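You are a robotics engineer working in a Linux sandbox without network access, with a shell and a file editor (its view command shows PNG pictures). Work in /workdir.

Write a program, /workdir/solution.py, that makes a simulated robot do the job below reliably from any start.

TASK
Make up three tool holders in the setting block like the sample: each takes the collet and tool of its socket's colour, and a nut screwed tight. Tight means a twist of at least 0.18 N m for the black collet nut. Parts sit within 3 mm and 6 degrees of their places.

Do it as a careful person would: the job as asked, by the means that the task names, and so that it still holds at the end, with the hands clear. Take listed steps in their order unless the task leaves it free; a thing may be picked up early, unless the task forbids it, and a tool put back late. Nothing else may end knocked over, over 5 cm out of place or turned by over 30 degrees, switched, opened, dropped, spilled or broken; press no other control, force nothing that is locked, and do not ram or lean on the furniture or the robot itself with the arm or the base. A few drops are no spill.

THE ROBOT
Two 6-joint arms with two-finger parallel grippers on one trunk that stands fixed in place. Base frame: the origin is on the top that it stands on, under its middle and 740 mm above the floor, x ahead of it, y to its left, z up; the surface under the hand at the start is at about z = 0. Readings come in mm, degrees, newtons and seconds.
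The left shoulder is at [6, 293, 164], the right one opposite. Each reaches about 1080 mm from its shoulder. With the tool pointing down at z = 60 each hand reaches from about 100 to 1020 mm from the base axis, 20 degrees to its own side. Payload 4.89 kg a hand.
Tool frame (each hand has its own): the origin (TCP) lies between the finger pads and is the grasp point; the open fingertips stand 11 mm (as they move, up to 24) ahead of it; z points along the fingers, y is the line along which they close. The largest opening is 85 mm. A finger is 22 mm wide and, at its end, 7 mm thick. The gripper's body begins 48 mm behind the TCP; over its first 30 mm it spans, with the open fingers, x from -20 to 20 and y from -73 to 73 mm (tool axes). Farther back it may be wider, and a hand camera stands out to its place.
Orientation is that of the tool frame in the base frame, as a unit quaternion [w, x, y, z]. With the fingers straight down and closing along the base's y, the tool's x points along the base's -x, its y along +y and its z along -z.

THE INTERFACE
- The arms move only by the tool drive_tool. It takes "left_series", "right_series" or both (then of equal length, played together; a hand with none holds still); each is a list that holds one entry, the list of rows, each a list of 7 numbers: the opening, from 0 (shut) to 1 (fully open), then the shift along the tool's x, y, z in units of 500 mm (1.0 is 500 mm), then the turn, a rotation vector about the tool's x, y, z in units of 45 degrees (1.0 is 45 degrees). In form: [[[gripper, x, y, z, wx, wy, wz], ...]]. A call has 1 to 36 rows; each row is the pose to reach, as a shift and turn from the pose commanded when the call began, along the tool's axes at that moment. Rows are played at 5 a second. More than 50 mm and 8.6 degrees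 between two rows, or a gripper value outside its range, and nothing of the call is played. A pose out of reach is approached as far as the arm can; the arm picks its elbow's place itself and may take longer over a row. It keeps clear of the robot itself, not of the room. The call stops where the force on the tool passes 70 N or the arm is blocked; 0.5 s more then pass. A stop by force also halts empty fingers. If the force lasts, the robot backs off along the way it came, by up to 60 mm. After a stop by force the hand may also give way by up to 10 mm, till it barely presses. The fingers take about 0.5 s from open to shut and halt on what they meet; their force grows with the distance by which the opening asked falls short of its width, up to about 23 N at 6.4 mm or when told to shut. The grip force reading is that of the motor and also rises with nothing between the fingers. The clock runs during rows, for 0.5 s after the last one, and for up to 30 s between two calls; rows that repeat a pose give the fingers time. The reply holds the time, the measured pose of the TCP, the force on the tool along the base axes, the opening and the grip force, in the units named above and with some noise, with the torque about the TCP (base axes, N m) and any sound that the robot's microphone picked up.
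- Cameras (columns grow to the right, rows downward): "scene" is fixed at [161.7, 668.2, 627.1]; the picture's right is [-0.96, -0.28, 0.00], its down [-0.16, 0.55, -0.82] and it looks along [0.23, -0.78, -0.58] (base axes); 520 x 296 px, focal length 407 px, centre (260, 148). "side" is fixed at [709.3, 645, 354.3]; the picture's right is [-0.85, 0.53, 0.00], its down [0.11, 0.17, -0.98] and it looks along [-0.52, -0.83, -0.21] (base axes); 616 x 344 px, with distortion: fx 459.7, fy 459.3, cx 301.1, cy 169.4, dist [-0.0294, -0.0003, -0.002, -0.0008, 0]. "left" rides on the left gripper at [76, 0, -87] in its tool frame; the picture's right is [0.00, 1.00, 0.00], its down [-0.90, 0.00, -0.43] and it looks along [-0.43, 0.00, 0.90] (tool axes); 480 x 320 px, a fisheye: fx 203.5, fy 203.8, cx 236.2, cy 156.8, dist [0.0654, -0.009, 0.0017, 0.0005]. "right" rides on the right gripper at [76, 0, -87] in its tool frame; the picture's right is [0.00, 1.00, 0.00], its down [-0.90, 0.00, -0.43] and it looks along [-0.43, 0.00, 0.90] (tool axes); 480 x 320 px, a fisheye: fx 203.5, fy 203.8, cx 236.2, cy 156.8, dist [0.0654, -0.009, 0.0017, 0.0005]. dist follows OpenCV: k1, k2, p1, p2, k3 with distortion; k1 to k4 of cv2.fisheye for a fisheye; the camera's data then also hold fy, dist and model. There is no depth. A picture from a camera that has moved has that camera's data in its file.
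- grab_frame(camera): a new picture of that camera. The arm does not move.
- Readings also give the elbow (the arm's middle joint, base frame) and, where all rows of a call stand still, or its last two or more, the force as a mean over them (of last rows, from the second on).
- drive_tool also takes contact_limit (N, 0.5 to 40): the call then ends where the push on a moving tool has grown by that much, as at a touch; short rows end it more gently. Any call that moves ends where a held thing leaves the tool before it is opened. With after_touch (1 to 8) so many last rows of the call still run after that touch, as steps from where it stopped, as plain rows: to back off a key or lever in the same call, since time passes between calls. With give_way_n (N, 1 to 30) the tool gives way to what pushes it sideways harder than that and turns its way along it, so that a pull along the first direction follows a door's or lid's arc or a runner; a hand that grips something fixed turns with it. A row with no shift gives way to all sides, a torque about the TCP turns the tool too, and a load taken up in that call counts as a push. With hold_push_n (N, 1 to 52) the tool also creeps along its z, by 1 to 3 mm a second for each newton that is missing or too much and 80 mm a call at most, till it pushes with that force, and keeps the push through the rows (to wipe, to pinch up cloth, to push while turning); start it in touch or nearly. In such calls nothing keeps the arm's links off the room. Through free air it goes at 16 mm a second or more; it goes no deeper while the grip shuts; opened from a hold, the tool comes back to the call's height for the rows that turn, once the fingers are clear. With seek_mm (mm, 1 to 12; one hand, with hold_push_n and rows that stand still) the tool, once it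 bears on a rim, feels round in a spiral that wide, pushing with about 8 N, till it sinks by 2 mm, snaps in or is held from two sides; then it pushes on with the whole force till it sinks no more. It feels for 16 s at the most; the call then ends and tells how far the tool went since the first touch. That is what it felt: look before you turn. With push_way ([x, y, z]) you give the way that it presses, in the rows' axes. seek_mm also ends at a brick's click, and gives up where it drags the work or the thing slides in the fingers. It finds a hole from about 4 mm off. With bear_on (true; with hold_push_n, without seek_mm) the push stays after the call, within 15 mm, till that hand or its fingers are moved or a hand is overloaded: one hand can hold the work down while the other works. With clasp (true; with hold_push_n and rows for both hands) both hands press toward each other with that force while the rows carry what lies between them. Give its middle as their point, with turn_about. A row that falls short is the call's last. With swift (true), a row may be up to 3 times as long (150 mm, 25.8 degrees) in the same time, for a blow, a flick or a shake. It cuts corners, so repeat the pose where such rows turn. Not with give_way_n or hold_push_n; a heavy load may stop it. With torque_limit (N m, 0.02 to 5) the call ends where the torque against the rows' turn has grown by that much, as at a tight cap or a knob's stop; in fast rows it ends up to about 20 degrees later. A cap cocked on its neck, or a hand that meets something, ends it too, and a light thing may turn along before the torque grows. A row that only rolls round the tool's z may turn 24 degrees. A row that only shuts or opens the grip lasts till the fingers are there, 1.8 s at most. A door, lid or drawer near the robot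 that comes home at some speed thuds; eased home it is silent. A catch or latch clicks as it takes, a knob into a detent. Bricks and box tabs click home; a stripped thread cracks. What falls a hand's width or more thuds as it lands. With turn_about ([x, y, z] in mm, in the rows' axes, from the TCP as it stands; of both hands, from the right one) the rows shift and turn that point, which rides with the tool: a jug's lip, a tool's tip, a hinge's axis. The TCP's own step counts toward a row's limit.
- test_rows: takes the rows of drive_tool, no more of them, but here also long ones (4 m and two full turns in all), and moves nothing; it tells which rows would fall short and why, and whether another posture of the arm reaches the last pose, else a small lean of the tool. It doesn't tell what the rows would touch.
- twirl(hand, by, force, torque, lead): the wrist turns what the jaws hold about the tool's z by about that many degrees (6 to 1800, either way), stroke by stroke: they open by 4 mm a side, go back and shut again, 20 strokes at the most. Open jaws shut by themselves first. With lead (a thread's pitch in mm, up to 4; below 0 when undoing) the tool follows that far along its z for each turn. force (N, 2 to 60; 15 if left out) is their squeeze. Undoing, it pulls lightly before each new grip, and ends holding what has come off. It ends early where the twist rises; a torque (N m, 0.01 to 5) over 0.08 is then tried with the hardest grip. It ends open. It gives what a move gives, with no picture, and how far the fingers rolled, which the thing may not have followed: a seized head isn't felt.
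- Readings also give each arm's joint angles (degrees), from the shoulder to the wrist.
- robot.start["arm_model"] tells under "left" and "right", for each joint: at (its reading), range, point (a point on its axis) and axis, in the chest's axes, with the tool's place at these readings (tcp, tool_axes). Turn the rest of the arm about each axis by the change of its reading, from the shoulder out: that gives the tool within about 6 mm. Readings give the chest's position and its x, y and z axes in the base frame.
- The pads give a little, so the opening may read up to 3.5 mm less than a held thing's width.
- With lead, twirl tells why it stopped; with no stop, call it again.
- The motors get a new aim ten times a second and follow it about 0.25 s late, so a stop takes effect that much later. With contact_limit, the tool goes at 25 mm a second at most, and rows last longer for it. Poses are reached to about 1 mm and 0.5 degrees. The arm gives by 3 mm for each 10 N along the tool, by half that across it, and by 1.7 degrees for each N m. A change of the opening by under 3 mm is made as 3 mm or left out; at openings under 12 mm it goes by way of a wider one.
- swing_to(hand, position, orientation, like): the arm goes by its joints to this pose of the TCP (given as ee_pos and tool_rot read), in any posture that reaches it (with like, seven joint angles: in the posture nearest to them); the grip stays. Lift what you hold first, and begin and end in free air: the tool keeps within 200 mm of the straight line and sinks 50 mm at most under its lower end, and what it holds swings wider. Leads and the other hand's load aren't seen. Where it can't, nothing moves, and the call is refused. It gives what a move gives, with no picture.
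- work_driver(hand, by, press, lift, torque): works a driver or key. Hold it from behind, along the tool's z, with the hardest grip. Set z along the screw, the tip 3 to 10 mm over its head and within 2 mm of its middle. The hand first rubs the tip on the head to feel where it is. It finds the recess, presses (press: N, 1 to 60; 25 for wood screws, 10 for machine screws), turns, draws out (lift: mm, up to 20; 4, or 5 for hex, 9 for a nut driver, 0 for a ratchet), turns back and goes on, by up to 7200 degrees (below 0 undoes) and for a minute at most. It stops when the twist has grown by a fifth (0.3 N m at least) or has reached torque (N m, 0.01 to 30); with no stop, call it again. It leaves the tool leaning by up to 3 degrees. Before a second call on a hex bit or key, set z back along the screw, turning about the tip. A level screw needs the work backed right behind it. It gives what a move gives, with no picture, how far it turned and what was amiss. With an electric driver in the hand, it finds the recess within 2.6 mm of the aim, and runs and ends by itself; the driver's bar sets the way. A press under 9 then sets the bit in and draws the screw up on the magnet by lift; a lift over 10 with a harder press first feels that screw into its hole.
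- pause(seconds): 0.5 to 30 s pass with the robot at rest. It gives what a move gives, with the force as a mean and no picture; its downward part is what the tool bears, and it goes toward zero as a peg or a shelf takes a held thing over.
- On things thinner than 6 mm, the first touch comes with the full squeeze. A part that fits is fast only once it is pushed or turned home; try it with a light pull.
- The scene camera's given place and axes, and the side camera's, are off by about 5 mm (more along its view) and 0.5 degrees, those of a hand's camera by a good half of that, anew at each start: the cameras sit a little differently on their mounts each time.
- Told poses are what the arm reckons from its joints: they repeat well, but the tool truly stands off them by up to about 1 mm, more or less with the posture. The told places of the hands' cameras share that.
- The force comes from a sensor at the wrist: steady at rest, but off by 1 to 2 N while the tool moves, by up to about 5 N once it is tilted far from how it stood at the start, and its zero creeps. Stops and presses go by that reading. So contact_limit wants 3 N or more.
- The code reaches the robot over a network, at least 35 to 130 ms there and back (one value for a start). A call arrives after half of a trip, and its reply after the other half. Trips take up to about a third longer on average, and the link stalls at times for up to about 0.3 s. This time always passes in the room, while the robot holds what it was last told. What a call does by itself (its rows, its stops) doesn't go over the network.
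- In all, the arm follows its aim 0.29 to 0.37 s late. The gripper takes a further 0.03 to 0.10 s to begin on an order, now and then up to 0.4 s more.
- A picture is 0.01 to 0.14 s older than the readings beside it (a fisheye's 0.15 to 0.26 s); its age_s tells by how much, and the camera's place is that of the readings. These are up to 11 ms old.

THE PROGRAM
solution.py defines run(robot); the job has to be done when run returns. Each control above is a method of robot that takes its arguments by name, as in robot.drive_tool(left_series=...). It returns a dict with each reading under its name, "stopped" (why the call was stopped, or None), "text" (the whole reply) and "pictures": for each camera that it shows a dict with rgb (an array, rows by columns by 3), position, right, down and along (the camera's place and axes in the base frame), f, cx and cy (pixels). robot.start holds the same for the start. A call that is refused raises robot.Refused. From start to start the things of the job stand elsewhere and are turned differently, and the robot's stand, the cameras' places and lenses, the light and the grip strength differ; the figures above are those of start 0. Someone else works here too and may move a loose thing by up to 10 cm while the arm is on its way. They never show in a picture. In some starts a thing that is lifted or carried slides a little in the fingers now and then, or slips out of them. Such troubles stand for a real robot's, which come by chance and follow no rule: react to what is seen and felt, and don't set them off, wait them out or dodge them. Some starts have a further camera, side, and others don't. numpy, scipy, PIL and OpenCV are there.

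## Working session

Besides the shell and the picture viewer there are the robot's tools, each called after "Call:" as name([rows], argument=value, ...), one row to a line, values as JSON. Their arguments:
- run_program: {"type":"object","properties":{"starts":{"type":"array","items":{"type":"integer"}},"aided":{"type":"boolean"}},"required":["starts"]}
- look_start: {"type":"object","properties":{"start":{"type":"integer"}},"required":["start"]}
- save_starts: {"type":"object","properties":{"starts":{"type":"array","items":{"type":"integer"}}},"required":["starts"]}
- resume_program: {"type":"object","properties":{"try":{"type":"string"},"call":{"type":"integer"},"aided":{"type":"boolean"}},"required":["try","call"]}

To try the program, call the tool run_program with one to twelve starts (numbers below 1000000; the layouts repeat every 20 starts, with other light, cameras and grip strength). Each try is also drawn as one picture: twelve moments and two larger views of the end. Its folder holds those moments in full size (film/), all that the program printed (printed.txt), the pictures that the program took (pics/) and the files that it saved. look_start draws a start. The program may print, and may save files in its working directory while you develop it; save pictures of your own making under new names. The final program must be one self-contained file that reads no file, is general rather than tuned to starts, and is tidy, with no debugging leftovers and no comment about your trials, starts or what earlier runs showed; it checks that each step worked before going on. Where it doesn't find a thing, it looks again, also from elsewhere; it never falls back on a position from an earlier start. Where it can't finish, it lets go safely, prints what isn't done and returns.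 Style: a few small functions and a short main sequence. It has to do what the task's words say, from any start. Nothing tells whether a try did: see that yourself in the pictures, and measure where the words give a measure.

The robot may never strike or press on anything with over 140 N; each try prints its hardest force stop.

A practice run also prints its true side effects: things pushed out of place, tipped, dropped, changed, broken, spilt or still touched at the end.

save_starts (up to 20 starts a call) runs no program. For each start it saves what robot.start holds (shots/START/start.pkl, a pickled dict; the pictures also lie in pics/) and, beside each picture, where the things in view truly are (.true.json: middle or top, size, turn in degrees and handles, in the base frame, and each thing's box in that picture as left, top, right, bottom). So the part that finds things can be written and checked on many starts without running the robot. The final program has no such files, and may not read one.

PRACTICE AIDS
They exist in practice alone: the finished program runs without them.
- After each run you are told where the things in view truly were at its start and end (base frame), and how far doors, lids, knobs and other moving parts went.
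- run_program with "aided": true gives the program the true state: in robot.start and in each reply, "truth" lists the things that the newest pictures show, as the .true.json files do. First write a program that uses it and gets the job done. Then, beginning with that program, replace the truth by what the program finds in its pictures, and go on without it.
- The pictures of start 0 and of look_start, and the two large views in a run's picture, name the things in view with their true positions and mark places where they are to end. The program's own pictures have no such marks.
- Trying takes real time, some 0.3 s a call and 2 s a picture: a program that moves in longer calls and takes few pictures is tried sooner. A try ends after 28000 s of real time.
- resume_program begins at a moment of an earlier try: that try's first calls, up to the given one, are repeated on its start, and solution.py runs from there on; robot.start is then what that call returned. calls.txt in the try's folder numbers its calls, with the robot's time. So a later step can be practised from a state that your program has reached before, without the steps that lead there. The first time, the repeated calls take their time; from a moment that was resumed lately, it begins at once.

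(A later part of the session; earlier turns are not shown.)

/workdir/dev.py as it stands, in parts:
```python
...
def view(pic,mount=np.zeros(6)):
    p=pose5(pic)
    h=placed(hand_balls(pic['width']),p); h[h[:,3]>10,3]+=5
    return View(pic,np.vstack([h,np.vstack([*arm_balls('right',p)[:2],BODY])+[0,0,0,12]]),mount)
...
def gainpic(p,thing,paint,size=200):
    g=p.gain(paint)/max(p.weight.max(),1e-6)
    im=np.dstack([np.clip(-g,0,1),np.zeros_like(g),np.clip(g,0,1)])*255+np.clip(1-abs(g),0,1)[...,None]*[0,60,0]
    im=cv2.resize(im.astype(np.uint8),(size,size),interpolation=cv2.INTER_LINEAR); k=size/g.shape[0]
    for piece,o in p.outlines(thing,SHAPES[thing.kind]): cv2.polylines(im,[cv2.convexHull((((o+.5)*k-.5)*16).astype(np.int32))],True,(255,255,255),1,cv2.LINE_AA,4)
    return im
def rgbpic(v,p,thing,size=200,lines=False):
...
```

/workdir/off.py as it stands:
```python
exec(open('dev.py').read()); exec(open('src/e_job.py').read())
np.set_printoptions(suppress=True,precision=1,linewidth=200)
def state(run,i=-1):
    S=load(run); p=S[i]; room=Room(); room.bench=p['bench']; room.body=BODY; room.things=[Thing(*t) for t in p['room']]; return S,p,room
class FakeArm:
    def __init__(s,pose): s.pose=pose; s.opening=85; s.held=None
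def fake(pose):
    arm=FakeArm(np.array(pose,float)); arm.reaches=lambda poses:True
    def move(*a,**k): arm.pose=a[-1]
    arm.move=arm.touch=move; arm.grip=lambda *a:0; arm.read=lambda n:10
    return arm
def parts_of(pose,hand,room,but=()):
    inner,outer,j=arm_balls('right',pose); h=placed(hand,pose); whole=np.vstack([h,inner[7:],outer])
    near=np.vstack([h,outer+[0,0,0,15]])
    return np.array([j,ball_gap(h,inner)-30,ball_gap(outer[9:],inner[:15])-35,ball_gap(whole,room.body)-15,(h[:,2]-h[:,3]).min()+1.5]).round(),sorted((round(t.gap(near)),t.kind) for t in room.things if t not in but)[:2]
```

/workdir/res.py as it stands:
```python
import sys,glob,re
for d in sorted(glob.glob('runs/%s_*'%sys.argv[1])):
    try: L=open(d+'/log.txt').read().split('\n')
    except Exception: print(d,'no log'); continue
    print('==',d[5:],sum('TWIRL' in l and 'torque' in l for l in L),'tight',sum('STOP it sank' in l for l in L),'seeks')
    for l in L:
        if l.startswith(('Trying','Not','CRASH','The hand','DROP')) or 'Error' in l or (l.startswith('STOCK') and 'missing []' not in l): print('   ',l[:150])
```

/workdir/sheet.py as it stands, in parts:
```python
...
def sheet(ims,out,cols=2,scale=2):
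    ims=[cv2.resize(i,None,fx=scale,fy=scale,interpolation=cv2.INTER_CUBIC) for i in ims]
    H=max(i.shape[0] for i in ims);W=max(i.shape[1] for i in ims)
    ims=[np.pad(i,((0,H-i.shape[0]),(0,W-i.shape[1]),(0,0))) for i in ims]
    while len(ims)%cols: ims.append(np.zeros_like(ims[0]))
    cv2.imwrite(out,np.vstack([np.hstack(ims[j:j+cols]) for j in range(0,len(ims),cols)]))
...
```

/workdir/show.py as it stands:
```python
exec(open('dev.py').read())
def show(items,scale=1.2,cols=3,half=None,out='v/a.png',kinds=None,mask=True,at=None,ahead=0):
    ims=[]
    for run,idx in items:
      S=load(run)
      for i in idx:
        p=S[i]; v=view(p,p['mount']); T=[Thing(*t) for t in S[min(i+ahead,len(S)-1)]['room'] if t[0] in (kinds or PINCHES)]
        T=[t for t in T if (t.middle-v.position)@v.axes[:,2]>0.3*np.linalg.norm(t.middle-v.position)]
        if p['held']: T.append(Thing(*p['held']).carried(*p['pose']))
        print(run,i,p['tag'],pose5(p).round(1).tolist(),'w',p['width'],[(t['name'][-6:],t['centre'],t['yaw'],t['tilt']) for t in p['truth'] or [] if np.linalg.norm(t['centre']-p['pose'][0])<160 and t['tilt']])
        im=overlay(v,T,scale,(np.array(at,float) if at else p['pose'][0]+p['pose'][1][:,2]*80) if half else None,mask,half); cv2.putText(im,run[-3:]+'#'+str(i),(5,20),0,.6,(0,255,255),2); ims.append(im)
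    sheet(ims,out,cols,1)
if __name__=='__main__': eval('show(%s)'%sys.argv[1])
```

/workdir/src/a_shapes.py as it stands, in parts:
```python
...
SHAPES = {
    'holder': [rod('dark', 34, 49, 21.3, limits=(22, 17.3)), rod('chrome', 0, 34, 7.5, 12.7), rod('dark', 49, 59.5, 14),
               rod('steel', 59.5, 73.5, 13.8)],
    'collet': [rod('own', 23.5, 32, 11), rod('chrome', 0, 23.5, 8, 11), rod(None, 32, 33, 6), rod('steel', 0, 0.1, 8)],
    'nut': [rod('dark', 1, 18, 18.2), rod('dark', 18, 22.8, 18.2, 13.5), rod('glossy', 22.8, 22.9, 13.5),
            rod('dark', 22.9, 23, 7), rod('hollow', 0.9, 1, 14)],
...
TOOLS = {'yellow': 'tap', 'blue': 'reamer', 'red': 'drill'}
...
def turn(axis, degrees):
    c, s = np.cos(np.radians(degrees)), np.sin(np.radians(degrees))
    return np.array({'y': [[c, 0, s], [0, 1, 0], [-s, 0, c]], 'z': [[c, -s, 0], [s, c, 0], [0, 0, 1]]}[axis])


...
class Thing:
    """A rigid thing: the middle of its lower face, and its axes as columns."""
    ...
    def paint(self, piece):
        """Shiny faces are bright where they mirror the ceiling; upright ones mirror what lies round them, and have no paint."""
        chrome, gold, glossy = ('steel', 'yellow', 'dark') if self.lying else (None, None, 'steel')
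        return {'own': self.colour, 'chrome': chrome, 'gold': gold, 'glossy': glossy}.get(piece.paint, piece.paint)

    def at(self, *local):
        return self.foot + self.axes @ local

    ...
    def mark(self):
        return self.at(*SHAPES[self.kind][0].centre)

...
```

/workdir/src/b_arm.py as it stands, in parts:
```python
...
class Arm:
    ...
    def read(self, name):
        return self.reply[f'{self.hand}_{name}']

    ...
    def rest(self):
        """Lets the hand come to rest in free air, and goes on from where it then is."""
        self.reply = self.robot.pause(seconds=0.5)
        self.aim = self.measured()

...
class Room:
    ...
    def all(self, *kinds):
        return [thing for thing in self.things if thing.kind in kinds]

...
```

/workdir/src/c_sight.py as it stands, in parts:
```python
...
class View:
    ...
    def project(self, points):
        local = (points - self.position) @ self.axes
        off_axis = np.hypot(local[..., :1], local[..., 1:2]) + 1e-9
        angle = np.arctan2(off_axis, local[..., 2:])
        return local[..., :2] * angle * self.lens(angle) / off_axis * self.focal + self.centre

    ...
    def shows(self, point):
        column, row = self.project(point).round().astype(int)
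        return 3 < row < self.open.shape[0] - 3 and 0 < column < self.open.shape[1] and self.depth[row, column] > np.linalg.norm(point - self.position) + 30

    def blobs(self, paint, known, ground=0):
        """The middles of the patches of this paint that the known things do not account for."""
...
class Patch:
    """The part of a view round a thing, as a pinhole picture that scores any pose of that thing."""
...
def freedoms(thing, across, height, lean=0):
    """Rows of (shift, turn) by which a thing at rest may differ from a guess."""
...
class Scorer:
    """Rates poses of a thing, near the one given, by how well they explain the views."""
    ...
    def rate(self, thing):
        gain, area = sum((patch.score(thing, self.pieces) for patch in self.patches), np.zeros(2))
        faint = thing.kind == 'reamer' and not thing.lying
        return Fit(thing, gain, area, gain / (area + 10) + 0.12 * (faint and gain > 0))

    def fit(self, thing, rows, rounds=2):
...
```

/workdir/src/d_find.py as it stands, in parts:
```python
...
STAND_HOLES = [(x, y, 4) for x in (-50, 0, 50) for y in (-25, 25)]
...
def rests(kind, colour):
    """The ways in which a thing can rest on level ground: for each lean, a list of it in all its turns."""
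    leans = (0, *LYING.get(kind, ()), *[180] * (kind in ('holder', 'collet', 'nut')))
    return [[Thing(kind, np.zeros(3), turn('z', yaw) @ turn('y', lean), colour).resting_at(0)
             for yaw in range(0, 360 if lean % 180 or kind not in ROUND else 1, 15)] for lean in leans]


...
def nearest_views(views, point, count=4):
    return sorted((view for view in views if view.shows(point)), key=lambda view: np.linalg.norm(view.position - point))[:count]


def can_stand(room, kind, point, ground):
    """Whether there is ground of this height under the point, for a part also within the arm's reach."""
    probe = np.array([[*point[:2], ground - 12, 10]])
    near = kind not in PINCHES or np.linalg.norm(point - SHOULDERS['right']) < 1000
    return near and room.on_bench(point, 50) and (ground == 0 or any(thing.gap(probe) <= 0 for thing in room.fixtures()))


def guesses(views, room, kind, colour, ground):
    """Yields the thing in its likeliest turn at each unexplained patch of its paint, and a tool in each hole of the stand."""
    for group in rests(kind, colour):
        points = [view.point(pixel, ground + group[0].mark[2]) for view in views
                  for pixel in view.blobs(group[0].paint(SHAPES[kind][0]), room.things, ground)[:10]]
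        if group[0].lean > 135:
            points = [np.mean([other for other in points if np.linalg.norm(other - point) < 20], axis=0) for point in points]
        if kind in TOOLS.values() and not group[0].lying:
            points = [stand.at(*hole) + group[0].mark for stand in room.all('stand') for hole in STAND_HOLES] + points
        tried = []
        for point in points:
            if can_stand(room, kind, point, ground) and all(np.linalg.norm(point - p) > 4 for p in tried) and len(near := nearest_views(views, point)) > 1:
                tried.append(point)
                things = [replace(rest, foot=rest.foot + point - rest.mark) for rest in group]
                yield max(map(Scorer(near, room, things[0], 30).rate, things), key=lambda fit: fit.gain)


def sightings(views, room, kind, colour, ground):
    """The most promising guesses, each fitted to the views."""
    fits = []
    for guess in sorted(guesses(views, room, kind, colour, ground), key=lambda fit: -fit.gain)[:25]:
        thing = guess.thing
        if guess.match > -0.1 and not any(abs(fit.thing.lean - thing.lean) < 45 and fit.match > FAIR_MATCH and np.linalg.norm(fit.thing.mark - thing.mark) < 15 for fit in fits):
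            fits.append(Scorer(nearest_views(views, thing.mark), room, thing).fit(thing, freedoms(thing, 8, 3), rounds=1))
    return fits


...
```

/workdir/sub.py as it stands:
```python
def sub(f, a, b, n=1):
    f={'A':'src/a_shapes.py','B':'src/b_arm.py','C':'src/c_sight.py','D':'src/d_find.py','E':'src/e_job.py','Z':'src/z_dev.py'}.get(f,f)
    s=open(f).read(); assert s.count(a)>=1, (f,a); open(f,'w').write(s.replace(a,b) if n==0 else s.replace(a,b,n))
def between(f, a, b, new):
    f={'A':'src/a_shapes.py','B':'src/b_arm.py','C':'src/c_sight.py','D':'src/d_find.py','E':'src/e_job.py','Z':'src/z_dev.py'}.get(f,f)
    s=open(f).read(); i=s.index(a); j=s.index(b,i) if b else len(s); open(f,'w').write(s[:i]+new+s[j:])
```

```bash
cd /workdir; python res.py 029 | uniq -c | grep -v "dropped on purpose" | cut -c1-150; sed -n '/held thing/,$p' runs/029_start381/log.txt | cut -c1-190 | head -50
```

```text
      1 == 029_start381 0 tight 1 seeks
      1     Trying again: the held thing left the tool
      1     DROP collet [441.2 -125.4 102.6 -90.0 16.5]
      1     Trying again: the collet is not where it was
      1     DROP collet [62.8 -271.1 102.6 60.0 45.0]
      1     STOCK #53 1 views, real 0 gone [] missing [('collet', 'red')]
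      1     STOCK #60 8 views, real 9 gone [] missing [('collet', 'red')]
      1     STOCK #66 14 views, real 10 gone [] missing [('collet', 'red')]
      1     Trying again: the collet is not where it was
      1     STOCK #72 3 views, real 1 gone [] missing [('collet', 'red')]
      1     STOCK #79 10 views, real 8 gone [] missing [('collet', 'red')]
      1     STOCK #85 16 views, real 13 gone [] missing [('collet', 'red')]
      1     Trying again: there is no clear grasp of the collet
      1     STOCK #107 3 views, real 2 gone [] missing [('collet', 'red')]
      1     STOCK #114 10 views, real 5 gone [] missing [('collet', 'red')]
      1     STOCK #120 16 views, real 6 gone [] missing [('collet', 'red')]
      1     Trying again: no collet is to be seen
      1     STOCK #123 3 views, real 1 gone [] missing [('collet', 'red')]
      1     STOCK #130 10 views, real 4 gone [] missing [('collet', 'red')]
      1     STOCK #136 16 views, real 9 gone [] missing [('collet', 'red')]
      1     Trying again: no collet is to be seen
      1     STOCK #139 3 views, real 1 gone [] missing [('collet', 'red')]
      1     STOCK #146 10 views, real 5 gone [] missing [('collet', 'red')]
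      1     STOCK #152 16 views, real 7 gone [] missing [('collet', 'red')]
      1     Trying again: no collet is to be seen
      1     STOCK #155 3 views, real 1 gone [] missing [('collet', 'red')]
      1     STOCK #162 10 views, real 7 gone [] missing [('collet', 'red')]
      1     STOCK #168 16 views, real 9 gone [] missing [('collet', 'red')]
      1     Trying again: no collet is to be seen
      1     STOCK #171 3 views, real 1 gone [] missing [('collet', 'red')]
      1     STOCK #178 10 views, real 7 gone [] missing [('collet', 'red')]
      1     STOCK #184 16 views, real 7 gone [] missing [('collet', 'red')]
      1     Trying again: no collet is to be seen
      1     STOCK #187 3 views, real 1 gone [] missing [('collet', 'red')]
      1     STOCK #194 10 views, real 6 gone [] missing [('collet', 'red')]
      1     STOCK #200 16 views, real 7 gone [] missing [('collet', 'red')]
      1     Trying again: no collet is to be seen
      1     STOCK #203 3 views, real 1 gone [] missing [('collet', 'red')]
      1     STOCK #210 10 views, real 5 gone [] missing [('collet', 'red')]
      1     STOCK #216 16 views, real 5 gone [] missing [('collet', 'red')]
      1     Trying again: no collet is to be seen
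      1     STOCK #219 3 views, real 1 gone [] missing [('collet', 'red')]
      1     STOCK #226 10 views, real 6 gone [] missing [('collet', 'red')]
      1     STOCK #232 16 views, real 8 gone [] missing [('collet', 'red')]
      1     Trying again: no collet is to be seen
      1     STOCK #235 3 views, real 1 gone [] missing [('collet', 'red')]
      1     STOCK #242 10 views, real 7 gone [] missing [('collet', 'red')]
      1     Trying again: the collet is not where it was
      1     STOCK #254 3 views, real 5 gone [] missing [('collet', 'red')]
      1     STOCK #261 10 views, real 13 gone [] missing [('collet', 'red')]
      1     STOCK #267 16 views, real 14 gone [] missing [('collet', 'red')]
      1     Trying again: the collet is not where it was
      1     Not done, as the collet could not be fitted. Still to fit or tighten: yellow tap, nut, blue reamer, nut, red collet, red drill, nut
      1 == 029_start389 0 tight 0 seeks
      1     DROP collet [107.2 -280.8 104.9 -270.0 30.0]
      1     DROP nut [156.6 83.9 90.0 15.0 19.2]
      1     Trying again: the nut does not keep still
      1 == 029_start391 0 tight 5 seeks
      1     DROP collet [221.1 -108.9 102.6 -225.0 -6.6]
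      1     Trying again: the held thing left the tool
      1     DROP collet [221.5 -379.6 104.9 0.0 30.2]
      1     DROP reamer [349.6 -517.9 126.4 -90.0 -3.8]
      1     DROP nut [450.9 -159.5 90.0 -105.0 -1.7]
      2     Trying again: the held thing left the tool
      1 == 029_start396 0 tight 4 seeks
      1     DROP collet [100.3 -197.6 141.6 -47.3 -41.3]
      1     DROP tap [242.1 -263.2 126.5 0.0 4.8]
      1     DROP drill [268.9 -304.7 126.4 -60.0 -12.5]
      1     Trying again: the held thing left the tool
      1 == 029_start421 0 tight 4 seeks
      1     DROP nut [151.9 296.4 90.0 -255.0 0.0]
      1     Trying again: the held thing left the tool
      1     Trying again: the drill does not go in
      1     Trying again: the held thing left the tool
      1 == 029_start430 0 tight 2 seeks
      1     Trying again: the collet is not where it was
      1     DROP collet [453.1 -279.0 102.6 -135.0 9.6]
      1     DROP nut [184.2 -210.8 92.1 -60.0 -25.0]
      1     DROP drill [357.8 -293.4 164.5 -57.2 22.6]
      1 == 029_start431 0 tight 0 seeks
      1     DROP collet [221.4 -110.2 102.6 -210.0 17.6]
      1     DROP tap [329.4 -402.4 135.7 -10.2 7.0]
      1     DROP reamer [348.7 -518.1 126.4 -90.0 -3.7]
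      1     Trying again: the fingers met something on the way to the drill
      1     DROP nut [442.2 -91.2 90.0 -30.0 -18.4]
      1     Trying again: the nut does not keep still
      1 == 029_start432 0 tight 1 seeks
      1     Trying again: the fingers missed the collet
      1     DROP collet [410.8 -360.8 111.6 -99.1 -5.5]
      1     DROP tap [281.4 -258.7 183.6 -86.1 -38.6]
      1     DROP reamer [299.1 -129.3 209.9 -90.0 -0.9]
      2     Trying again: the held thing left the tool
      1     DROP nut [199.7 -73.0 90.0 -30.0 22.9]
      1     DROP drill [257.1 -386.1 128.4 -120.0 -36.4]
      1     Trying again: the held thing left the tool
      1 == 029_start434 0 tight 3 seeks
      1     DROP collet [381.8 -140.3 102.6 75.0 -2.8]
      1 == 029_start435 0 tight 1 seeks
      1     Trying again: the fingers missed the collet
      1     DROP collet [581.5 -214.6 102.6 -105.0 20.2]
      1     DROP collet [339.6 -130.6 148.7 -45.8 -8.2]
      1     DROP collet [390.7 -96.1 90.8 37.0 40.2]
      1     DROP tap [286.3 -252.7 126.5 -120.0 -21.4]
      1     DROP reamer [238.1 -338.6 148.4 -105.0 -26.7]
      1     Trying again: the held thing left the tool
      1     Trying again: the fingers met something on the way to the reamer
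      1     DROP nut [443.7 -214.7 119.5 12.8 18.4]
      1     DROP drill [261.7 -296.9 126.4 -120.0 4.7]
      1     DROP nut [499.0 -242.5 101.6 -110.3 -40.6]
      1 == 029_start437 0 tight 3 seeks
      1     DROP collet [411.8 -175.9 117.7 -26.7 -17.0]
      1     DROP collet [255.1 -142.9 152.3 -79.7 -35.9]
      1     Trying again: the held thing left the tool
      1     DROP reamer [368.4 -195.3 185.5 -95.2 1.0]
      1     DROP nut [378.0 11.9 90.0 -15.0 -23.5]
      1     Trying again: the held thing left the tool
      1     Trying again: the fingers missed the nut
      1     DROP drill [330.0 -49.3 203.5 38.1 7.0]
      1     Trying again: the fingers met something on the way to the drill
      1 == 029_start438 0 tight 2 seeks
      1     DROP collet [297.8 -285.4 102.6 -120.0 -5.3]
      1     DROP tap [436.5 -299.8 126.5 -135.0 15.6]
      1     DROP reamer [470.6 -204.3 167.9 -61.3 11.5]
      1     DROP drill [435.1 -349.8 126.4 -45.0 -5.9]
      1     DROP nut [353.0 45.1 167.9 -15.0 23.1]
   STOP the held thing left the tool; the comman at [346.2 80.8 134.6 -75.2 0.2] aim [346.5 80.7 134.3 -75.0 0.0] F [-0.1 0.2 -0.5] w 0.0 t 111.2 call 71
Trying again: the held thing left the tool
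STOCK #16 3 views, real 11 gone [] missing []
     new holder [352.1 82.9 -0.4] lean 0 hd 148 0.54
   refit #19 holder [352.1 83.1 0.0] lean 0 hd 48 m 0.65  [err [0.1 1.1 -0.2] true tilt 0 yaw 48.0] real 4
PICK holder [352.1 83.1 0.0] lean 0 hd 48 [352.1 83.1 74.3 270.0 0.0] fits open 45.95 t 152.1 real 4
   refit #20 holder [352.2 83.2 0.0] lean 0 hd 48 m 0.8  [err [0.2 1.2 -0.2] true tilt 0 yaw 48.0] real 1
   refit #21 holder [352.2 83.0 0.0] lean 0 hd 49 m 0.67  [err [0.2 1.0 -0.2] true tilt 0 yaw 48.0] real 1
   insert holder [199.4 -0.9 83.4 -48.9 -0.2] call 122
   STOP the force on the tool changed by as much at [200.1 -0.7 86.6 -49.0 -0.3] aim [199.6 -1.2 83.4 -48.9 -0.2] F [1.1 0.4 -3.8] w 27.2 t 172.9 call 125
      in True [1.5 0.5 -0.8 3.6 1.4]
PICK holder [267.9 194.7 0.8] lean 0 hd -83 [267.9 194.7 75.0 315.0 0.0] fits open 45.92 t 198.6 real 5
   refit #23 holder [268.4 195.0 0.0] lean 0 hd -83 m 0.82  [err [0.4 1.0 -0.2] true tilt 0 yaw -83.0] real 0
   refit #24 holder [268.7 194.7 0.0] lean 0 hd -83 m 0.73  [err [0.7 0.7 -0.2] true tilt 0 yaw -83.0] real 0
   insert holder [199.4 71.0 83.8 -52.0 0.1] call 145
      in True [0.4 -0.3 0.0 0.0 -0.0]
PICK holder [341.5 382.6 -0.6] lean 0 hd 146 [341.5 382.6 73.6 315.0 0.0] fits open 46.0 t 226.3 real 4
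   refit #26 holder [342.0 381.6 0.0] lean 0 hd 146 m 0.84  [err [-0.0 0.6 -0.2] true tilt 0 yaw 148.0] real 0
   refit #27 holder [342.0 381.7 0.0] lean 0 hd 147 m 0.74  [err [-0.0 0.7 -0.2] true tilt 0 yaw 148.0] real 0
   insert holder [199.1 142.9 84.3 77.8 -0.2] call 165
   STOP the force on the tool changed by as much at [199.9 143.0 92.6 77.4 -0.5] aim [200.0 142.7 84.3 77.8 -0.2] F [1.5 0.7 -3.0] w 26.9 t 248.6 call 168
   STOP it sank and bears again, or is held from at [201.3 142.3 87.0 75.0 -0.4] aim [199.9 143.0 92.6 77.4 -0.5] F [-1.1 0.3 -1.8] w 26.9 t 256.3 call 169
      in False [2.2 -0.6 2.7 -2.8 -0.2]
   inspect #30 True holder [199.5 142.9 8.1] lean 0 hd -93 m 0.31  [err [-0.5 0.9 -0.2] true tilt 0 yaw -90.0]
PICK collet/yellow [439.6 -125.7 0.6] lean 0 hd 0 [439.6 -125.7 43.2 270.0 0.0] fits open 40.0 t 276.1 real 4
   refit #31 collet/yellow [440.9 -125.5 0.0] lean 0 hd 0 m 0.65  [err [0.9 0.5 -0.5] true tilt 0 yaw 142.0] real 0
   refit #32 collet/yellow [441.2 -125.4 0.0] lean 0 hd 0 m 0.55  [err [1.2 0.6 -0.5] true tilt 0 yaw 142.0] real 0
DROP collet [441.2 -125.4 102.6 -90.0 16.5]
Trying again: dropped on purpose
STOCK #35 3 views, real 1 gone [] missing []
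     new collet/yellow [439.7 -114.6 -0.8] lean 0 hd 0 0.55
Trying again: the collet is not where it was
STOCK #41 3 views, real 1 gone [] missing []
     new collet/yellow [421.2 -66.0 -0.9] lean 0 hd 0 0.58
   refit #44 collet/yellow [421.0 -65.6 0.0] lean 0 hd 0 m 0.55  [err [0.0 0.4 -0.5] true tilt 0 yaw 129.0] real 0
PICK collet/yellow [421.0 -65.6 0.0] lean 0 hd 0 [421.0 -65.6 42.6 285.0 0.0] fits open 39.95 t 359.2 real 3
   refit #45 collet/yellow [421.0 -65.7 0.0] lean 0 hd 0 m 0.65  [err [-0.0 0.3 -0.5] true tilt 0 yaw 129.0] real 0
   refit #46 collet/yellow [420.9 -65.7 0.0] lean 0 hd 0 m 0.54  [err [-0.1 0.3 -0.5] true tilt 0 yaw 129.0] real 0
   insert collet [200.0 -1.3 109.0 315.0 -0.0] call 278
      in True [-0.2 0.4 0.0 -360.0 0.0]
PICK collet/blue [129.1 -82.8 -1.5] lean 0 hd 0 [133.0 -85.1 43.1 330.0 15.0] fits open 39.95 t 385.3 real 4
   refit #48 collet/blue [129.0 -83.0 0.0] lean 0 hd 0 m 0.63  [err [0.0 1.0 -0.5] true tilt 0 yaw 179.0] real 0
   refit #49 collet/blue [129.0 -82.6 0.0] lean 0 hd 0 m 0.59  [err [0.0 1.4 -0.5] true tilt 0 yaw 179.0] real 0
   insert collet [204.2 69.7 111.0 345.0 15.1] call 299
      in True [0.4 0.0 0.0 -360.0 0.0]
PICK collet/red [55.5 -283.9 -1.3] lean 0 hd 0 [62.8 -271.3 41.2 60.0 45.0] fits open 39.95 t 414.8 real 7
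   refit #51 collet/red [55.4 -283.8 0.0] lean 0 hd 0 m 0.5  [err [-0.6 0.2 -0.5] true tilt 0 yaw 79.0] real 0
   refit #52 collet/red [55.5 -283.7 0.0] lean 0 hd 0 m 0.5  [err [-0.5 0.3 -0.5] true tilt 0 yaw 79.0] real 0
DROP collet [62.8 -271.1 102.6 60.0 45.0]
Trying again: dropped on purpose
```

```bash
cd /workdir && sed -n '/DROP collet \[62/,$p' runs/029_start381/log.txt | cut -c1-190 | head -24; python show.py "[('029_start381',[53,56,57,65,66,107])],scale=1.0,cols=3" | cut -c1-250
```

```text
DROP collet [62.8 -271.1 102.6 60.0 45.0]
Trying again: dropped on purpose
STOCK #53 1 views, real 0 gone [] missing [('collet', 'red')]
STOCK #60 8 views, real 9 gone [] missing [('collet', 'red')]
STOCK #66 14 views, real 10 gone [] missing [('collet', 'red')]
Trying again: the collet is not where it was
STOCK #72 3 views, real 1 gone [] missing [('collet', 'red')]
STOCK #79 10 views, real 8 gone [] missing [('collet', 'red')]
STOCK #85 16 views, real 13 gone [] missing [('collet', 'red')]
   refit #88 tap/yellow [286.0 -179.6 4.0] lean 0 hd 0 m 1.05  [err [0.0 0.4 -0.5] true tilt 0 yaw -106.0] real 0
PICK tap/yellow [286.0 -179.6 4.0] lean 0 hd 0 [286.0 -179.6 66.5 300.0 0.0] fits open 25.98 t 619.5 real 2
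   refit #89 tap/yellow [285.9 -179.8 4.0] lean 0 hd 0 m 1.29  [err [-0.1 0.2 -0.5] true tilt 0 yaw -106.0] real 0
   refit #90 tap/yellow [286.0 -179.5 4.0] lean 0 hd 0 m 1.03  [err [0.0 0.5 -0.5] true tilt 0 yaw -106.0] real 0
   STOP the force on the tool changed by as much at [400.0 -199.3 37.6 -59.9 55.8] aim [400.0 -200.0 33.9 -60.0 56.0] F [-0.2 -1.2 2.0] w 7.7 t 636.6 call 483
   SET DOWN at [400.0 -199.3 97.6 -59.9 55.8]
STOCK #93 3 views, real 1 gone [] missing []
     new tap/yellow [372.1 -151.6 2.5] lean 90 hd -60 0.9
   refit #96 drill/red [272.6 -227.6 4.0] lean 0 hd 0 m 0.5  [err [0.6 0.4 -0.5] true tilt 0 yaw -106.0] real 0
PICK drill/red [272.6 -227.6 4.0] lean 0 hd 0 [272.6 -227.6 66.4 270.0 0.0] fits open 30.0 t 677.1 real 2
   refit #97 drill/red [272.4 -227.4 4.0] lean 0 hd 0 m 0.65  [err [0.4 0.6 -0.5] true tilt 0 yaw -106.0] real 0
   refit #98 drill/red [272.9 -227.6 4.0] lean 0 hd 0 m 0.53  [err [0.9 0.4 -0.5] true tilt 0 yaw -106.0] real 0
   STOP the force on the tool changed by as much at [399.9 -250.1 38.5 -119.9 -56.1] aim [400.0 -250.0 35.6 -120.0 -56.0] F [0.5 -1.6 -0.7] w 11.5 t 694.2 call 532
   SET DOWN at [399.9 -250.1 98.5 -119.9 -56.1]
STOCK #101 3 views, real 3 gone [] missing []
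029_start381 53 look_from [209.8, -208.2, 116.3, -241.2, 0.3] w 85.1 []
029_start381 56 look_from [339.6, -399.6, 298.9, -0.1, 19.7] w 85.1 []
029_start381 57 look_from [230.4, -199.7, 299.3, 30.0, 20.0] w 85.1 []
029_start381 65 look_from [200.7, 40.2, 258.9, 30.3, 29.9] w 85.1 []
029_start381 66 look_from [259.9, -220.1, 239.2, 59.7, 29.8] w 85.1 []
029_start381 107 look_from [289.7, -114.4, 162.7, -82.1, -0.0] w 85.1 []
```

View /workdir/v/a.png

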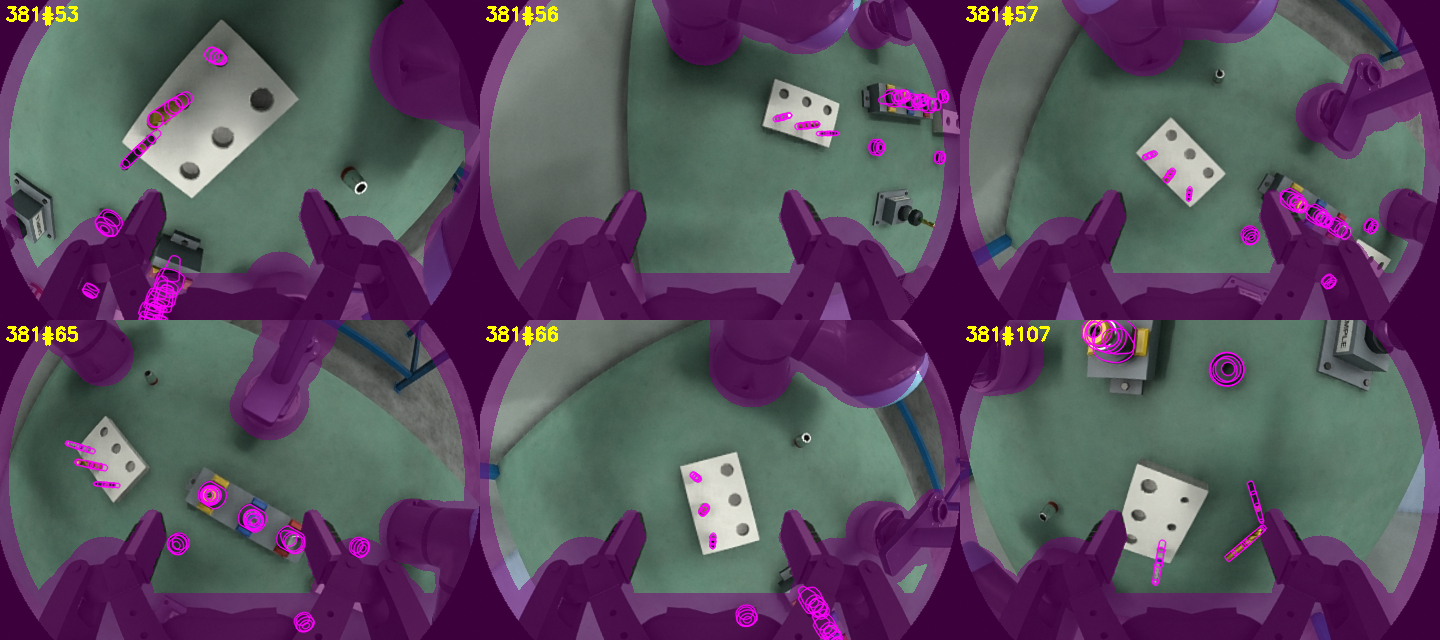

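```bash
cd /workdir && cat > q47.py <<'E'
exec(open('off.py').read())
S,p,room=state('029_start381',66); ims=[]
T=Thing('collet',np.array([65,-241,33.]),turn('y',180),'red')
V=[view(S[i],S[i]['mount']) for i in range(53,67)]
for i,v in zip(range(53,67),V):
    if v.shows(T.mark):
        px=v.project(T.mark); b=v.blobs('red',room.things); P=Patch(v,room,T,15)
        print(i,round(np.linalg.norm(v.position-T.mark)),np.array(Scorer([v],room,T).rate(T)[1:])*[1,1,100],'blobs',len(b),[x for x in b if np.linalg.norm(x-px)<12],px)
        ims+=[rgbpic(v,P,T,200),gainpic(P,T,'red',200)]
f=Scorer(nearest_views(V,T.mark),room,T).fit(T,freedoms(T,4,0)); print(f)
sheet(ims,'v/a.png',6,1)
E
python q47.py
```

```text
53 267 [ 50.5 171.2  27.8] blobs 4 [array([345.6, 171.3])] [350.3 175.7]
57 419 [24.3 66.7 31.7] blobs 4 [] [258.1  77.3]
58 573 [-16.7  38.4 -34.4] blobs 3 [array([60.9, 45.2])] [57.6 45.5]
65 468 [ -9.9  56.6 -14.8] blobs 1 [array([154.6,  61.8])] [151.9  59.3]
66 389 [30.5 81.6 33.4] blobs 1 [] [320.5 121.3]
Fit(thing=Thing(kind='collet', foot=array([  66.6, -241. ,   33. ]), axes=array([[-1.,  0.,  0.],
       [ 0.,  1.,  0.],
       [-0.,  0., -1.]]), colour='red'), gain=np.float64(116.8733565147977), area=np.float64(380.7778091430664), match=np.float64(0.2990787956232427))
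```

View /workdir/v/a.png

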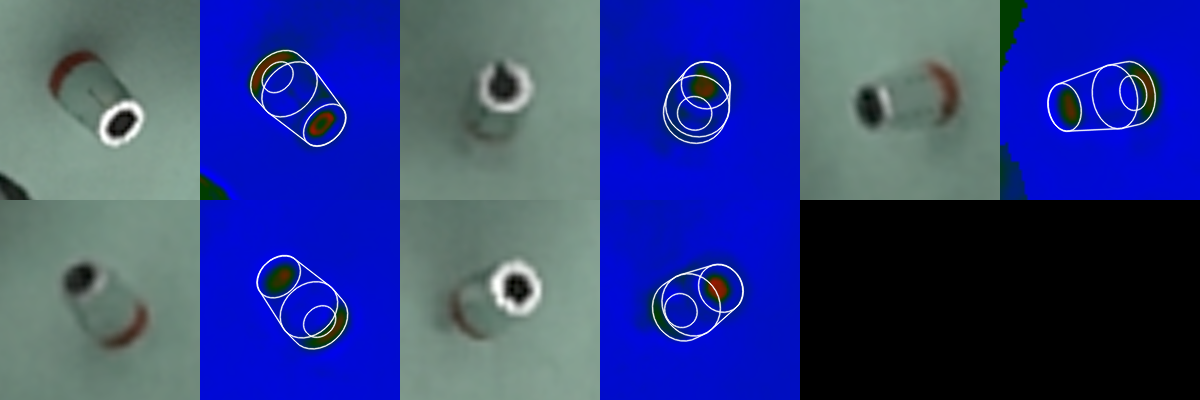

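```bash
cd /workdir && cat > q48.py <<'E'
exec(open('off.py').read())
import sys
if len(sys.argv)>1: exec(sys.argv[1])
for a,b in ((53,60),(53,66),(70,79),(70,85),(105,114),(105,120)):
    S,p,room=state('029_start381',b); V=[view(S[i],S[i]['mount']) for i in range(a,b+1)]
    c=np.array([66,-241,10.])
    G=sorted(guesses(V,room,'collet','red',0),key=lambda f:-f.gain)
    print(a,b,len(G),[(i,f.thing.mark.round(),round(f.thing.lean),round(f.gain),round(f.match,2)) for i,f in enumerate(G) if np.linalg.norm(f.thing.middle-c)<40])
    print('    ',[(f.thing.mark.round(),round(f.thing.lean),round(f.gain),round(f.match,2)) for f in sightings(V,room,'collet','red',0)])
E
python q48.py
```

```text
53 60 53 [(13, array([  71., -236.,    5.]), 180, -62, np.float64(-0.21)), (30, array([  72., -208.,   28.]), 0, -218, np.float64(-0.65)), (35, array([  95., -246.,   28.]), 0, -246, np.float64(-0.63)), (38, array([  81., -244.,   11.]), 83, -252, np.float64(-0.42)), (45, array([  68., -224.,   11.]), 83, -298, np.float64(-0.49))]
     [(array([ 290., -180.,   12.]), 83, 1, np.float64(0.07)), (array([ 286., -181.,   11.]), 83, 4, np.float64(0.14)), (array([ 294., -174.,   11.]), 83, 2, np.float64(0.09)), (array([ 270., -219.,   10.]), 83, 2, np.float64(0.1)), (array([ 269., -219.,    5.]), 180, 0, np.float64(0.0)), (array([ 290., -180.,    5.]), 180, 0, np.float64(0.0)), (array([499.,  42.,  10.]), 83, -13, np.float64(-0.04))]
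53 66 62 [(16, array([  70., -235.,    5.]), 180, -101, np.float64(-0.26)), (47, array([  72., -208.,   28.]), 0, -321, np.float64(-0.69)), (48, array([  81., -244.,   11.]), 83, -332, np.float64(-0.41)), (50, array([  95., -246.,   28.]), 0, -345, np.float64(-0.66)), (54, array([  74., -215.,   28.]), 0, -366, np.float64(-0.76)), (55, array([  68., -224.,   11.]), 83, -383, np.float64(-0.45))]
     [(array([498.,  42.,  11.]), 83, 43, np.float64(0.12)), (array([ 286., -181.,   10.]), 83, 3, np.float64(0.13)), (array([ 288., -178.,   11.]), 83, 1, np.float64(0.08)), (array([ 294., -174.,   11.]), 83, 2, np.float64(0.09)), (array([ 268., -220.,   11.]), 83, 0, np.float64(0.0)), (array([ 269., -219.,    5.]), 180, 0, np.float64(0.0)), (array([ 290., -179.,    5.]), 180, 0, np.float64(0.0)), (array([493.,  41.,  12.]), 83, 39, np.float64(0.11)), (array([494.,  41.,  12.]), 83, 41, np.float64(0.12))]
70 79 51 [(18, array([  73., -238.,    5.]), 180, -102, np.float64(-0.23)), (37, array([  79., -245.,   11.]), 83, -324, np.float64(-0.41)), (38, array([  84., -246.,   28.]), 0, -343, np.float64(-0.61)), (39, array([  83., -246.,   11.]), 83, -390, np.float64(-0.46)), (40, array([ 102., -251.,   28.]), 0, -391, np.float64(-0.66)), (44, array([  68., -223.,   11.]), 83, -408, np.float64(-0.51)), (46, array([  72., -207.,   28.]), 0, -417, np.float64(-0.76)), (47, array([  93., -223.,   28.]), 0, -422, np.float64(-0.73)), (48, array([  79., -231.,   11.]), 83, -431, np.float64(-0.49))]
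     [(array([ 284., -183.,   12.]), 83, 8, np.float64(0.12)), (array([ 285., -184.,    5.]), 180, 0, np.float64(0.0)), (array([500.,  42.,  11.]), 83, 10, np.float64(0.05))]
70 85 62 [(21, array([  72., -236.,    5.]), 180, -104, np.float64(-0.23)), (41, array([  79., -245.,   11.]), 83, -344, np.float64(-0.42)), (42, array([  84., -246.,   28.]), 0, -354, np.float64(-0.61)), (47, array([  68., -223.,   11.]), 83, -403, np.float64(-0.49)), (49, array([  83., -246.,   11.]), 83, -405, np.float64(-0.47)), (51, array([ 102., -251.,   28.]), 0, -408, np.float64(-0.66)), (52, array([  72., -207.,   28.]), 0, -428, np.float64(-0.76)), (53, array([  74., -215.,   28.]), 0, -434, np.float64(-0.76)), (54, array([  93., -223.,   28.]), 0, -438, np.float64(-0.73)), (55, array([  79., -231.,   11.]), 83, -458, np.float64(-0.52))]
     [(array([ 289., -179.,   12.]), 83, 10, np.float64(0.13)), (array([ 285., -185.,   12.]), 83, 8, np.float64(0.13)), (array([498.,  41.,  10.]), 83, 33, np.float64(0.09)), (array([ 287., -180.,    5.]), 180, 0, np.float64(0.0))]
105 114 51 [(7, array([  73., -233.,    5.]), 180, -73, np.float64(-0.36)), (26, array([  71., -207.,   28.]), 0, -182, np.float64(-0.73)), (33, array([  67., -223.,   11.]), 83, -196, np.float64(-0.49)), (34, array([  78., -228.,   11.]), 83, -220, np.float64(-0.5)), (35, array([  92., -215.,   28.]), 0, -228, np.float64(-0.7)), (39, array([  87., -236.,   11.]), 83, -248, np.float64(-0.52))]
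     [(array([499.,  39.,  12.]), 83, -15, np.float64(-0.03))]
105 120 59 [(12, array([  71., -232.,    5.]), 180, -107, np.float64(-0.35)), (28, array([  69., -227.,   11.]), 83, -238, np.float64(-0.39)), (33, array([  78., -228.,   11.]), 83, -263, np.float64(-0.48)), (34, array([  67., -223.,   11.]), 83, -264, np.float64(-0.42)), (36, array([  92., -215.,   28.]), 0, -271, np.float64(-0.71)), (37, array([  74., -215.,   28.]), 0, -271, np.float64(-0.73)), (38, array([  87., -236.,   11.]), 83, -281, np.float64(-0.49)), (40, array([  71., -207.,   28.]), 0, -284, np.float64(-0.76))]
     [(array([500.,  42.,   9.]), 83, 17, np.float64(0.02))]
```

```bash
cd /workdir && python - <<'E'
exec(open('sub.py').read())
between('D','def guesses(','def sightings','''def spots(views, room, rest, ground):
    """Where a thing that rests in this way may have its mark: at each unexplained patch of its paint, or in a hole of the stand."""
    sights = [(view.point(pixel, ground + rest.mark[2]), view.position) for view in views
              for pixel in view.blobs(rest.paint(SHAPES[rest.kind][0]), room.things, ground)[:10]]
    points = [point for point, _ in sights]
    if rest.kind == 'collet' and rest.lean > 135:
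        behind_rim = [point + (point - camera) * [12, 12, 0] / np.linalg.norm(point - camera) for point, camera in sights]
        return [np.mean([other for other in behind_rim if np.linalg.norm(other - point) < 20], axis=0) for point in behind_rim]
    holes = [stand.at(*hole) + rest.mark for stand in room.all('stand') for hole in STAND_HOLES]
    return holes * (rest.kind in TOOLS.values() and not rest.lying) + points


def guesses(views, room, kind, colour, ground):
    """Yields the thing in its likeliest turn at each spot where it may be."""
    for group in rests(kind, colour):
        tried = []
        for point in spots(views, room, group[0], ground):
            if can_stand(room, kind, point, ground) and all(np.linalg.norm(point - p) > 4 for p in tried) and len(near := nearest_views(views, point)) > 1:
                tried.append(point)
                things = [replace(rest, foot=rest.foot + point - rest.mark) for rest in group]
                yield max(map(Scorer(near, room, things[0], 30).rate, things), key=lambda fit: fit.gain)


''')
E
python q48.py | cut -c1-330; grep -l "lean 180" runs/0*/log.txt | head -30; grep -h "new.*lean 180" runs/02*/log.txt | cut -c1-80 | head -40
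```

```text
53 60 53 [(0, array([  66., -239.,    5.]), 180, 63, np.float64(0.22)), (30, array([  72., -208.,   28.]), 0, -218, np.float64(-0.65)), (35, array([  95., -246.,   28.]), 0, -246, np.float64(-0.63)), (38, array([  81., -244.,   11.]), 83, -252, np.float64(-0.42)), (45, array([  68., -224.,   11.]), 83, -298, np.float64(-0.49))]
     [(array([  66., -241.,    5.]), 180, 81, np.float64(0.28)), (array([ 290., -180.,   12.]), 83, 1, np.float64(0.07)), (array([ 286., -181.,   11.]), 83, 4, np.float64(0.14)), (array([ 294., -174.,   11.]), 83, 2, np.float64(0.09)), (array([ 270., -219.,   10.]), 83, 2, np.float64(0.1)), (array([ 270., -215.,    5.]), 180, 0,
53 66 62 [(0, array([  66., -239.,    5.]), 180, 71, np.float64(0.18)), (47, array([  72., -208.,   28.]), 0, -321, np.float64(-0.69)), (48, array([  81., -244.,   11.]), 83, -332, np.float64(-0.41)), (50, array([  95., -246.,   28.]), 0, -345, np.float64(-0.66)), (54, array([  74., -215.,   28.]), 0, -366, np.float64(-0.76)), (
     [(array([  66., -241.,    5.]), 180, 117, np.float64(0.3)), (array([498.,  42.,  11.]), 83, 43, np.float64(0.12)), (array([ 286., -181.,   10.]), 83, 3, np.float64(0.13)), (array([ 288., -178.,   11.]), 83, 1, np.float64(0.08)), (array([ 294., -174.,   11.]), 83, 2, np.float64(0.09)), (array([ 268., -220.,   11.]), 83, 0, n
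70 79 53 [(0, array([  68., -240.,    5.]), 180, 59, np.float64(0.16)), (39, array([  79., -245.,   11.]), 83, -324, np.float64(-0.41)), (40, array([  84., -246.,   28.]), 0, -343, np.float64(-0.61)), (41, array([  83., -246.,   11.]), 83, -390, np.float64(-0.46)), (42, array([ 102., -251.,   28.]), 0, -391, np.float64(-0.66)), 
     [(array([  66., -240.,    4.]), 180, 86, np.float64(0.25)), (array([ 284., -183.,   12.]), 83, 8, np.float64(0.12)), (array([ 284., -187.,    5.]), 180, 0, np.float64(0.0)), (array([500.,  42.,  11.]), 83, 10, np.float64(0.05))]
70 85 64 [(0, array([  67., -240.,    5.]), 180, 74, np.float64(0.2)), (43, array([  79., -245.,   11.]), 83, -344, np.float64(-0.42)), (44, array([  84., -246.,   28.]), 0, -354, np.float64(-0.61)), (49, array([  68., -223.,   11.]), 83, -403, np.float64(-0.49)), (51, array([  83., -246.,   11.]), 83, -405, np.float64(-0.47)), 
     [(array([  66., -241.,    4.]), 180, 96, np.float64(0.27)), (array([ 289., -179.,   12.]), 83, 10, np.float64(0.13)), (array([ 285., -185.,   12.]), 83, 8, np.float64(0.13)), (array([498.,  41.,  10.]), 83, 33, np.float64(0.09)), (array([ 287., -180.,    5.]), 180, 0, np.float64(0.0))]
105 114 51 [(0, array([  67., -237.,    5.]), 180, 0, np.float64(-0.0)), (26, array([  71., -207.,   28.]), 0, -182, np.float64(-0.73)), (33, array([  67., -223.,   11.]), 83, -196, np.float64(-0.49)), (34, array([  78., -228.,   11.]), 83, -220, np.float64(-0.5)), (35, array([  92., -215.,   28.]), 0, -228, np.float64(-0.7)), (
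     [(array([  67., -241.,    4.]), 180, 21, np.float64(0.11)), (array([499.,  39.,  12.]), 83, -15, np.float64(-0.03))]
105 120 59 [(0, array([  66., -238.,    5.]), 180, 6, np.float64(0.02)), (27, array([  69., -227.,   11.]), 83, -238, np.float64(-0.39)), (33, array([  78., -228.,   11.]), 83, -263, np.float64(-0.48)), (34, array([  67., -223.,   11.]), 83, -264, np.float64(-0.42)), (36, array([  92., -215.,   28.]), 0, -271, np.float64(-0.71))
     [(array([  67., -241.,    5.]), 180, 51, np.float64(0.17)), (array([500.,  42.,   9.]), 83, 17, np.float64(0.02))]
runs/022_start262/log.txt
runs/022_start267/log.txt
runs/022_start271/log.txt
runs/023_start289/log.txt
runs/023_start291/log.txt
runs/023_start292/log.txt
runs/023_start293/log.txt
runs/023_start295/log.txt
runs/023_start296/log.txt
runs/023_start298/log.txt
runs/023_start299/log.txt
runs/025_start340/log.txt
runs/028_start381/log.txt
runs/028_start397/log.txt
runs/028_start398/log.txt
runs/029_start421/log.txt
runs/029_start431/log.txt
runs/029_start432/log.txt
runs/029_start435/log.txt
runs/029_start437/log.txt
runs/029_start438/log.txt
     new nut [129.3 149.7 21.9] lean 180 hd 180 0.51
     new nut [207.2 141.0 22.0] lean 180 hd 180 0.54
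     new nut [195.3 150.9 21.6] lean 180 hd 180 0.54
     new nut [200.2 150.6 21.7] lean 180 hd 180 0.52
     new nut [205.7 150.8 21.9] lean 180 hd 180 0.54
     new nut [200.3 150.7 21.8] lean 180 hd 180 0.53
     new nut [205.8 141.5 21.7] lean 180 hd 180 0.54
     new nut [205.3 150.4 21.5] lean 180 hd 180 0.54
     new nut [206.1 140.9 21.6] lean 180 hd 180 0.54
     new collet/yellow [255.2 -100.9 31.8] lean 180 hd 180 0.42
     new nut [422.3 -185.0 21.4] lean 180 hd 180 0.52
     new nut [449.3 -300.7 21.5] lean 180 hd 180 0.51
     new nut [533.4 -380.7 21.4] lean 180 hd 180 0.58
     new nut [540.8 -400.7 21.3] lean 180 hd 180 0.58
     new nut [540.2 -400.9 21.2] lean 180 hd 180 0.58
     new nut [225.2 -156.4 21.8] lean 180 hd 180 0.48
     new nut [200.3 -0.4 21.5] lean 180 hd 180 0.5
     new nut [194.6 -2.3 21.1] lean 180 hd 180 0.47
     new nut [205.9 -9.0 21.7] lean 180 hd 180 0.48
     new nut [200.0 -1.0 22.0] lean 180 hd 180 0.51
     new nut [203.6 -6.6 21.6] lean 180 hd 180 0.48
     new nut [206.1 -9.3 21.4] lean 180 hd 180 0.46
     new nut [203.7 -5.1 21.3] lean 180 hd 180 0.49
     new nut [206.3 -10.4 21.4] lean 180 hd 180 0.5
     new nut [219.5 -106.7 22.3] lean 180 hd 180 0.53
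     new nut [457.1 -223.6 21.4] lean 180 hd 180 0.47
     new nut [427.2 -152.5 21.5] lean 180 hd 180 0.5
     new nut [506.6 323.6 21.6] lean 180 hd 180 0.52
     new nut [505.0 198.3 21.3] lean 180 hd 180 0.49
     new nut [501.1 199.1 21.3] lean 180 hd 180 0.5
     new nut [298.7 -85.3 26.0] lean 180 hd 180 0.51
     new nut [341.8 -151.5 21.6] lean 180 hd 180 0.51
     new nut [345.4 -150.5 21.3] lean 180 hd 180 0.51
     new nut [343.9 -173.1 21.4] lean 180 hd 180 0.53
     new nut [340.5 -200.4 21.8] lean 180 hd 180 0.51
     new nut [374.6 -255.0 21.0] lean 180 hd 180 0.58
     new nut [400.6 -250.9 21.7] lean 180 hd 180 0.54
     new collet/red [651.3 411.9 37.1] lean 180 hd 180 0.28
     new nut [479.1 -83.1 21.9] lean 180 hd 180 0.52
     new nut [450.0 -99.9 21.9] lean 180 hd 180 0.52
```

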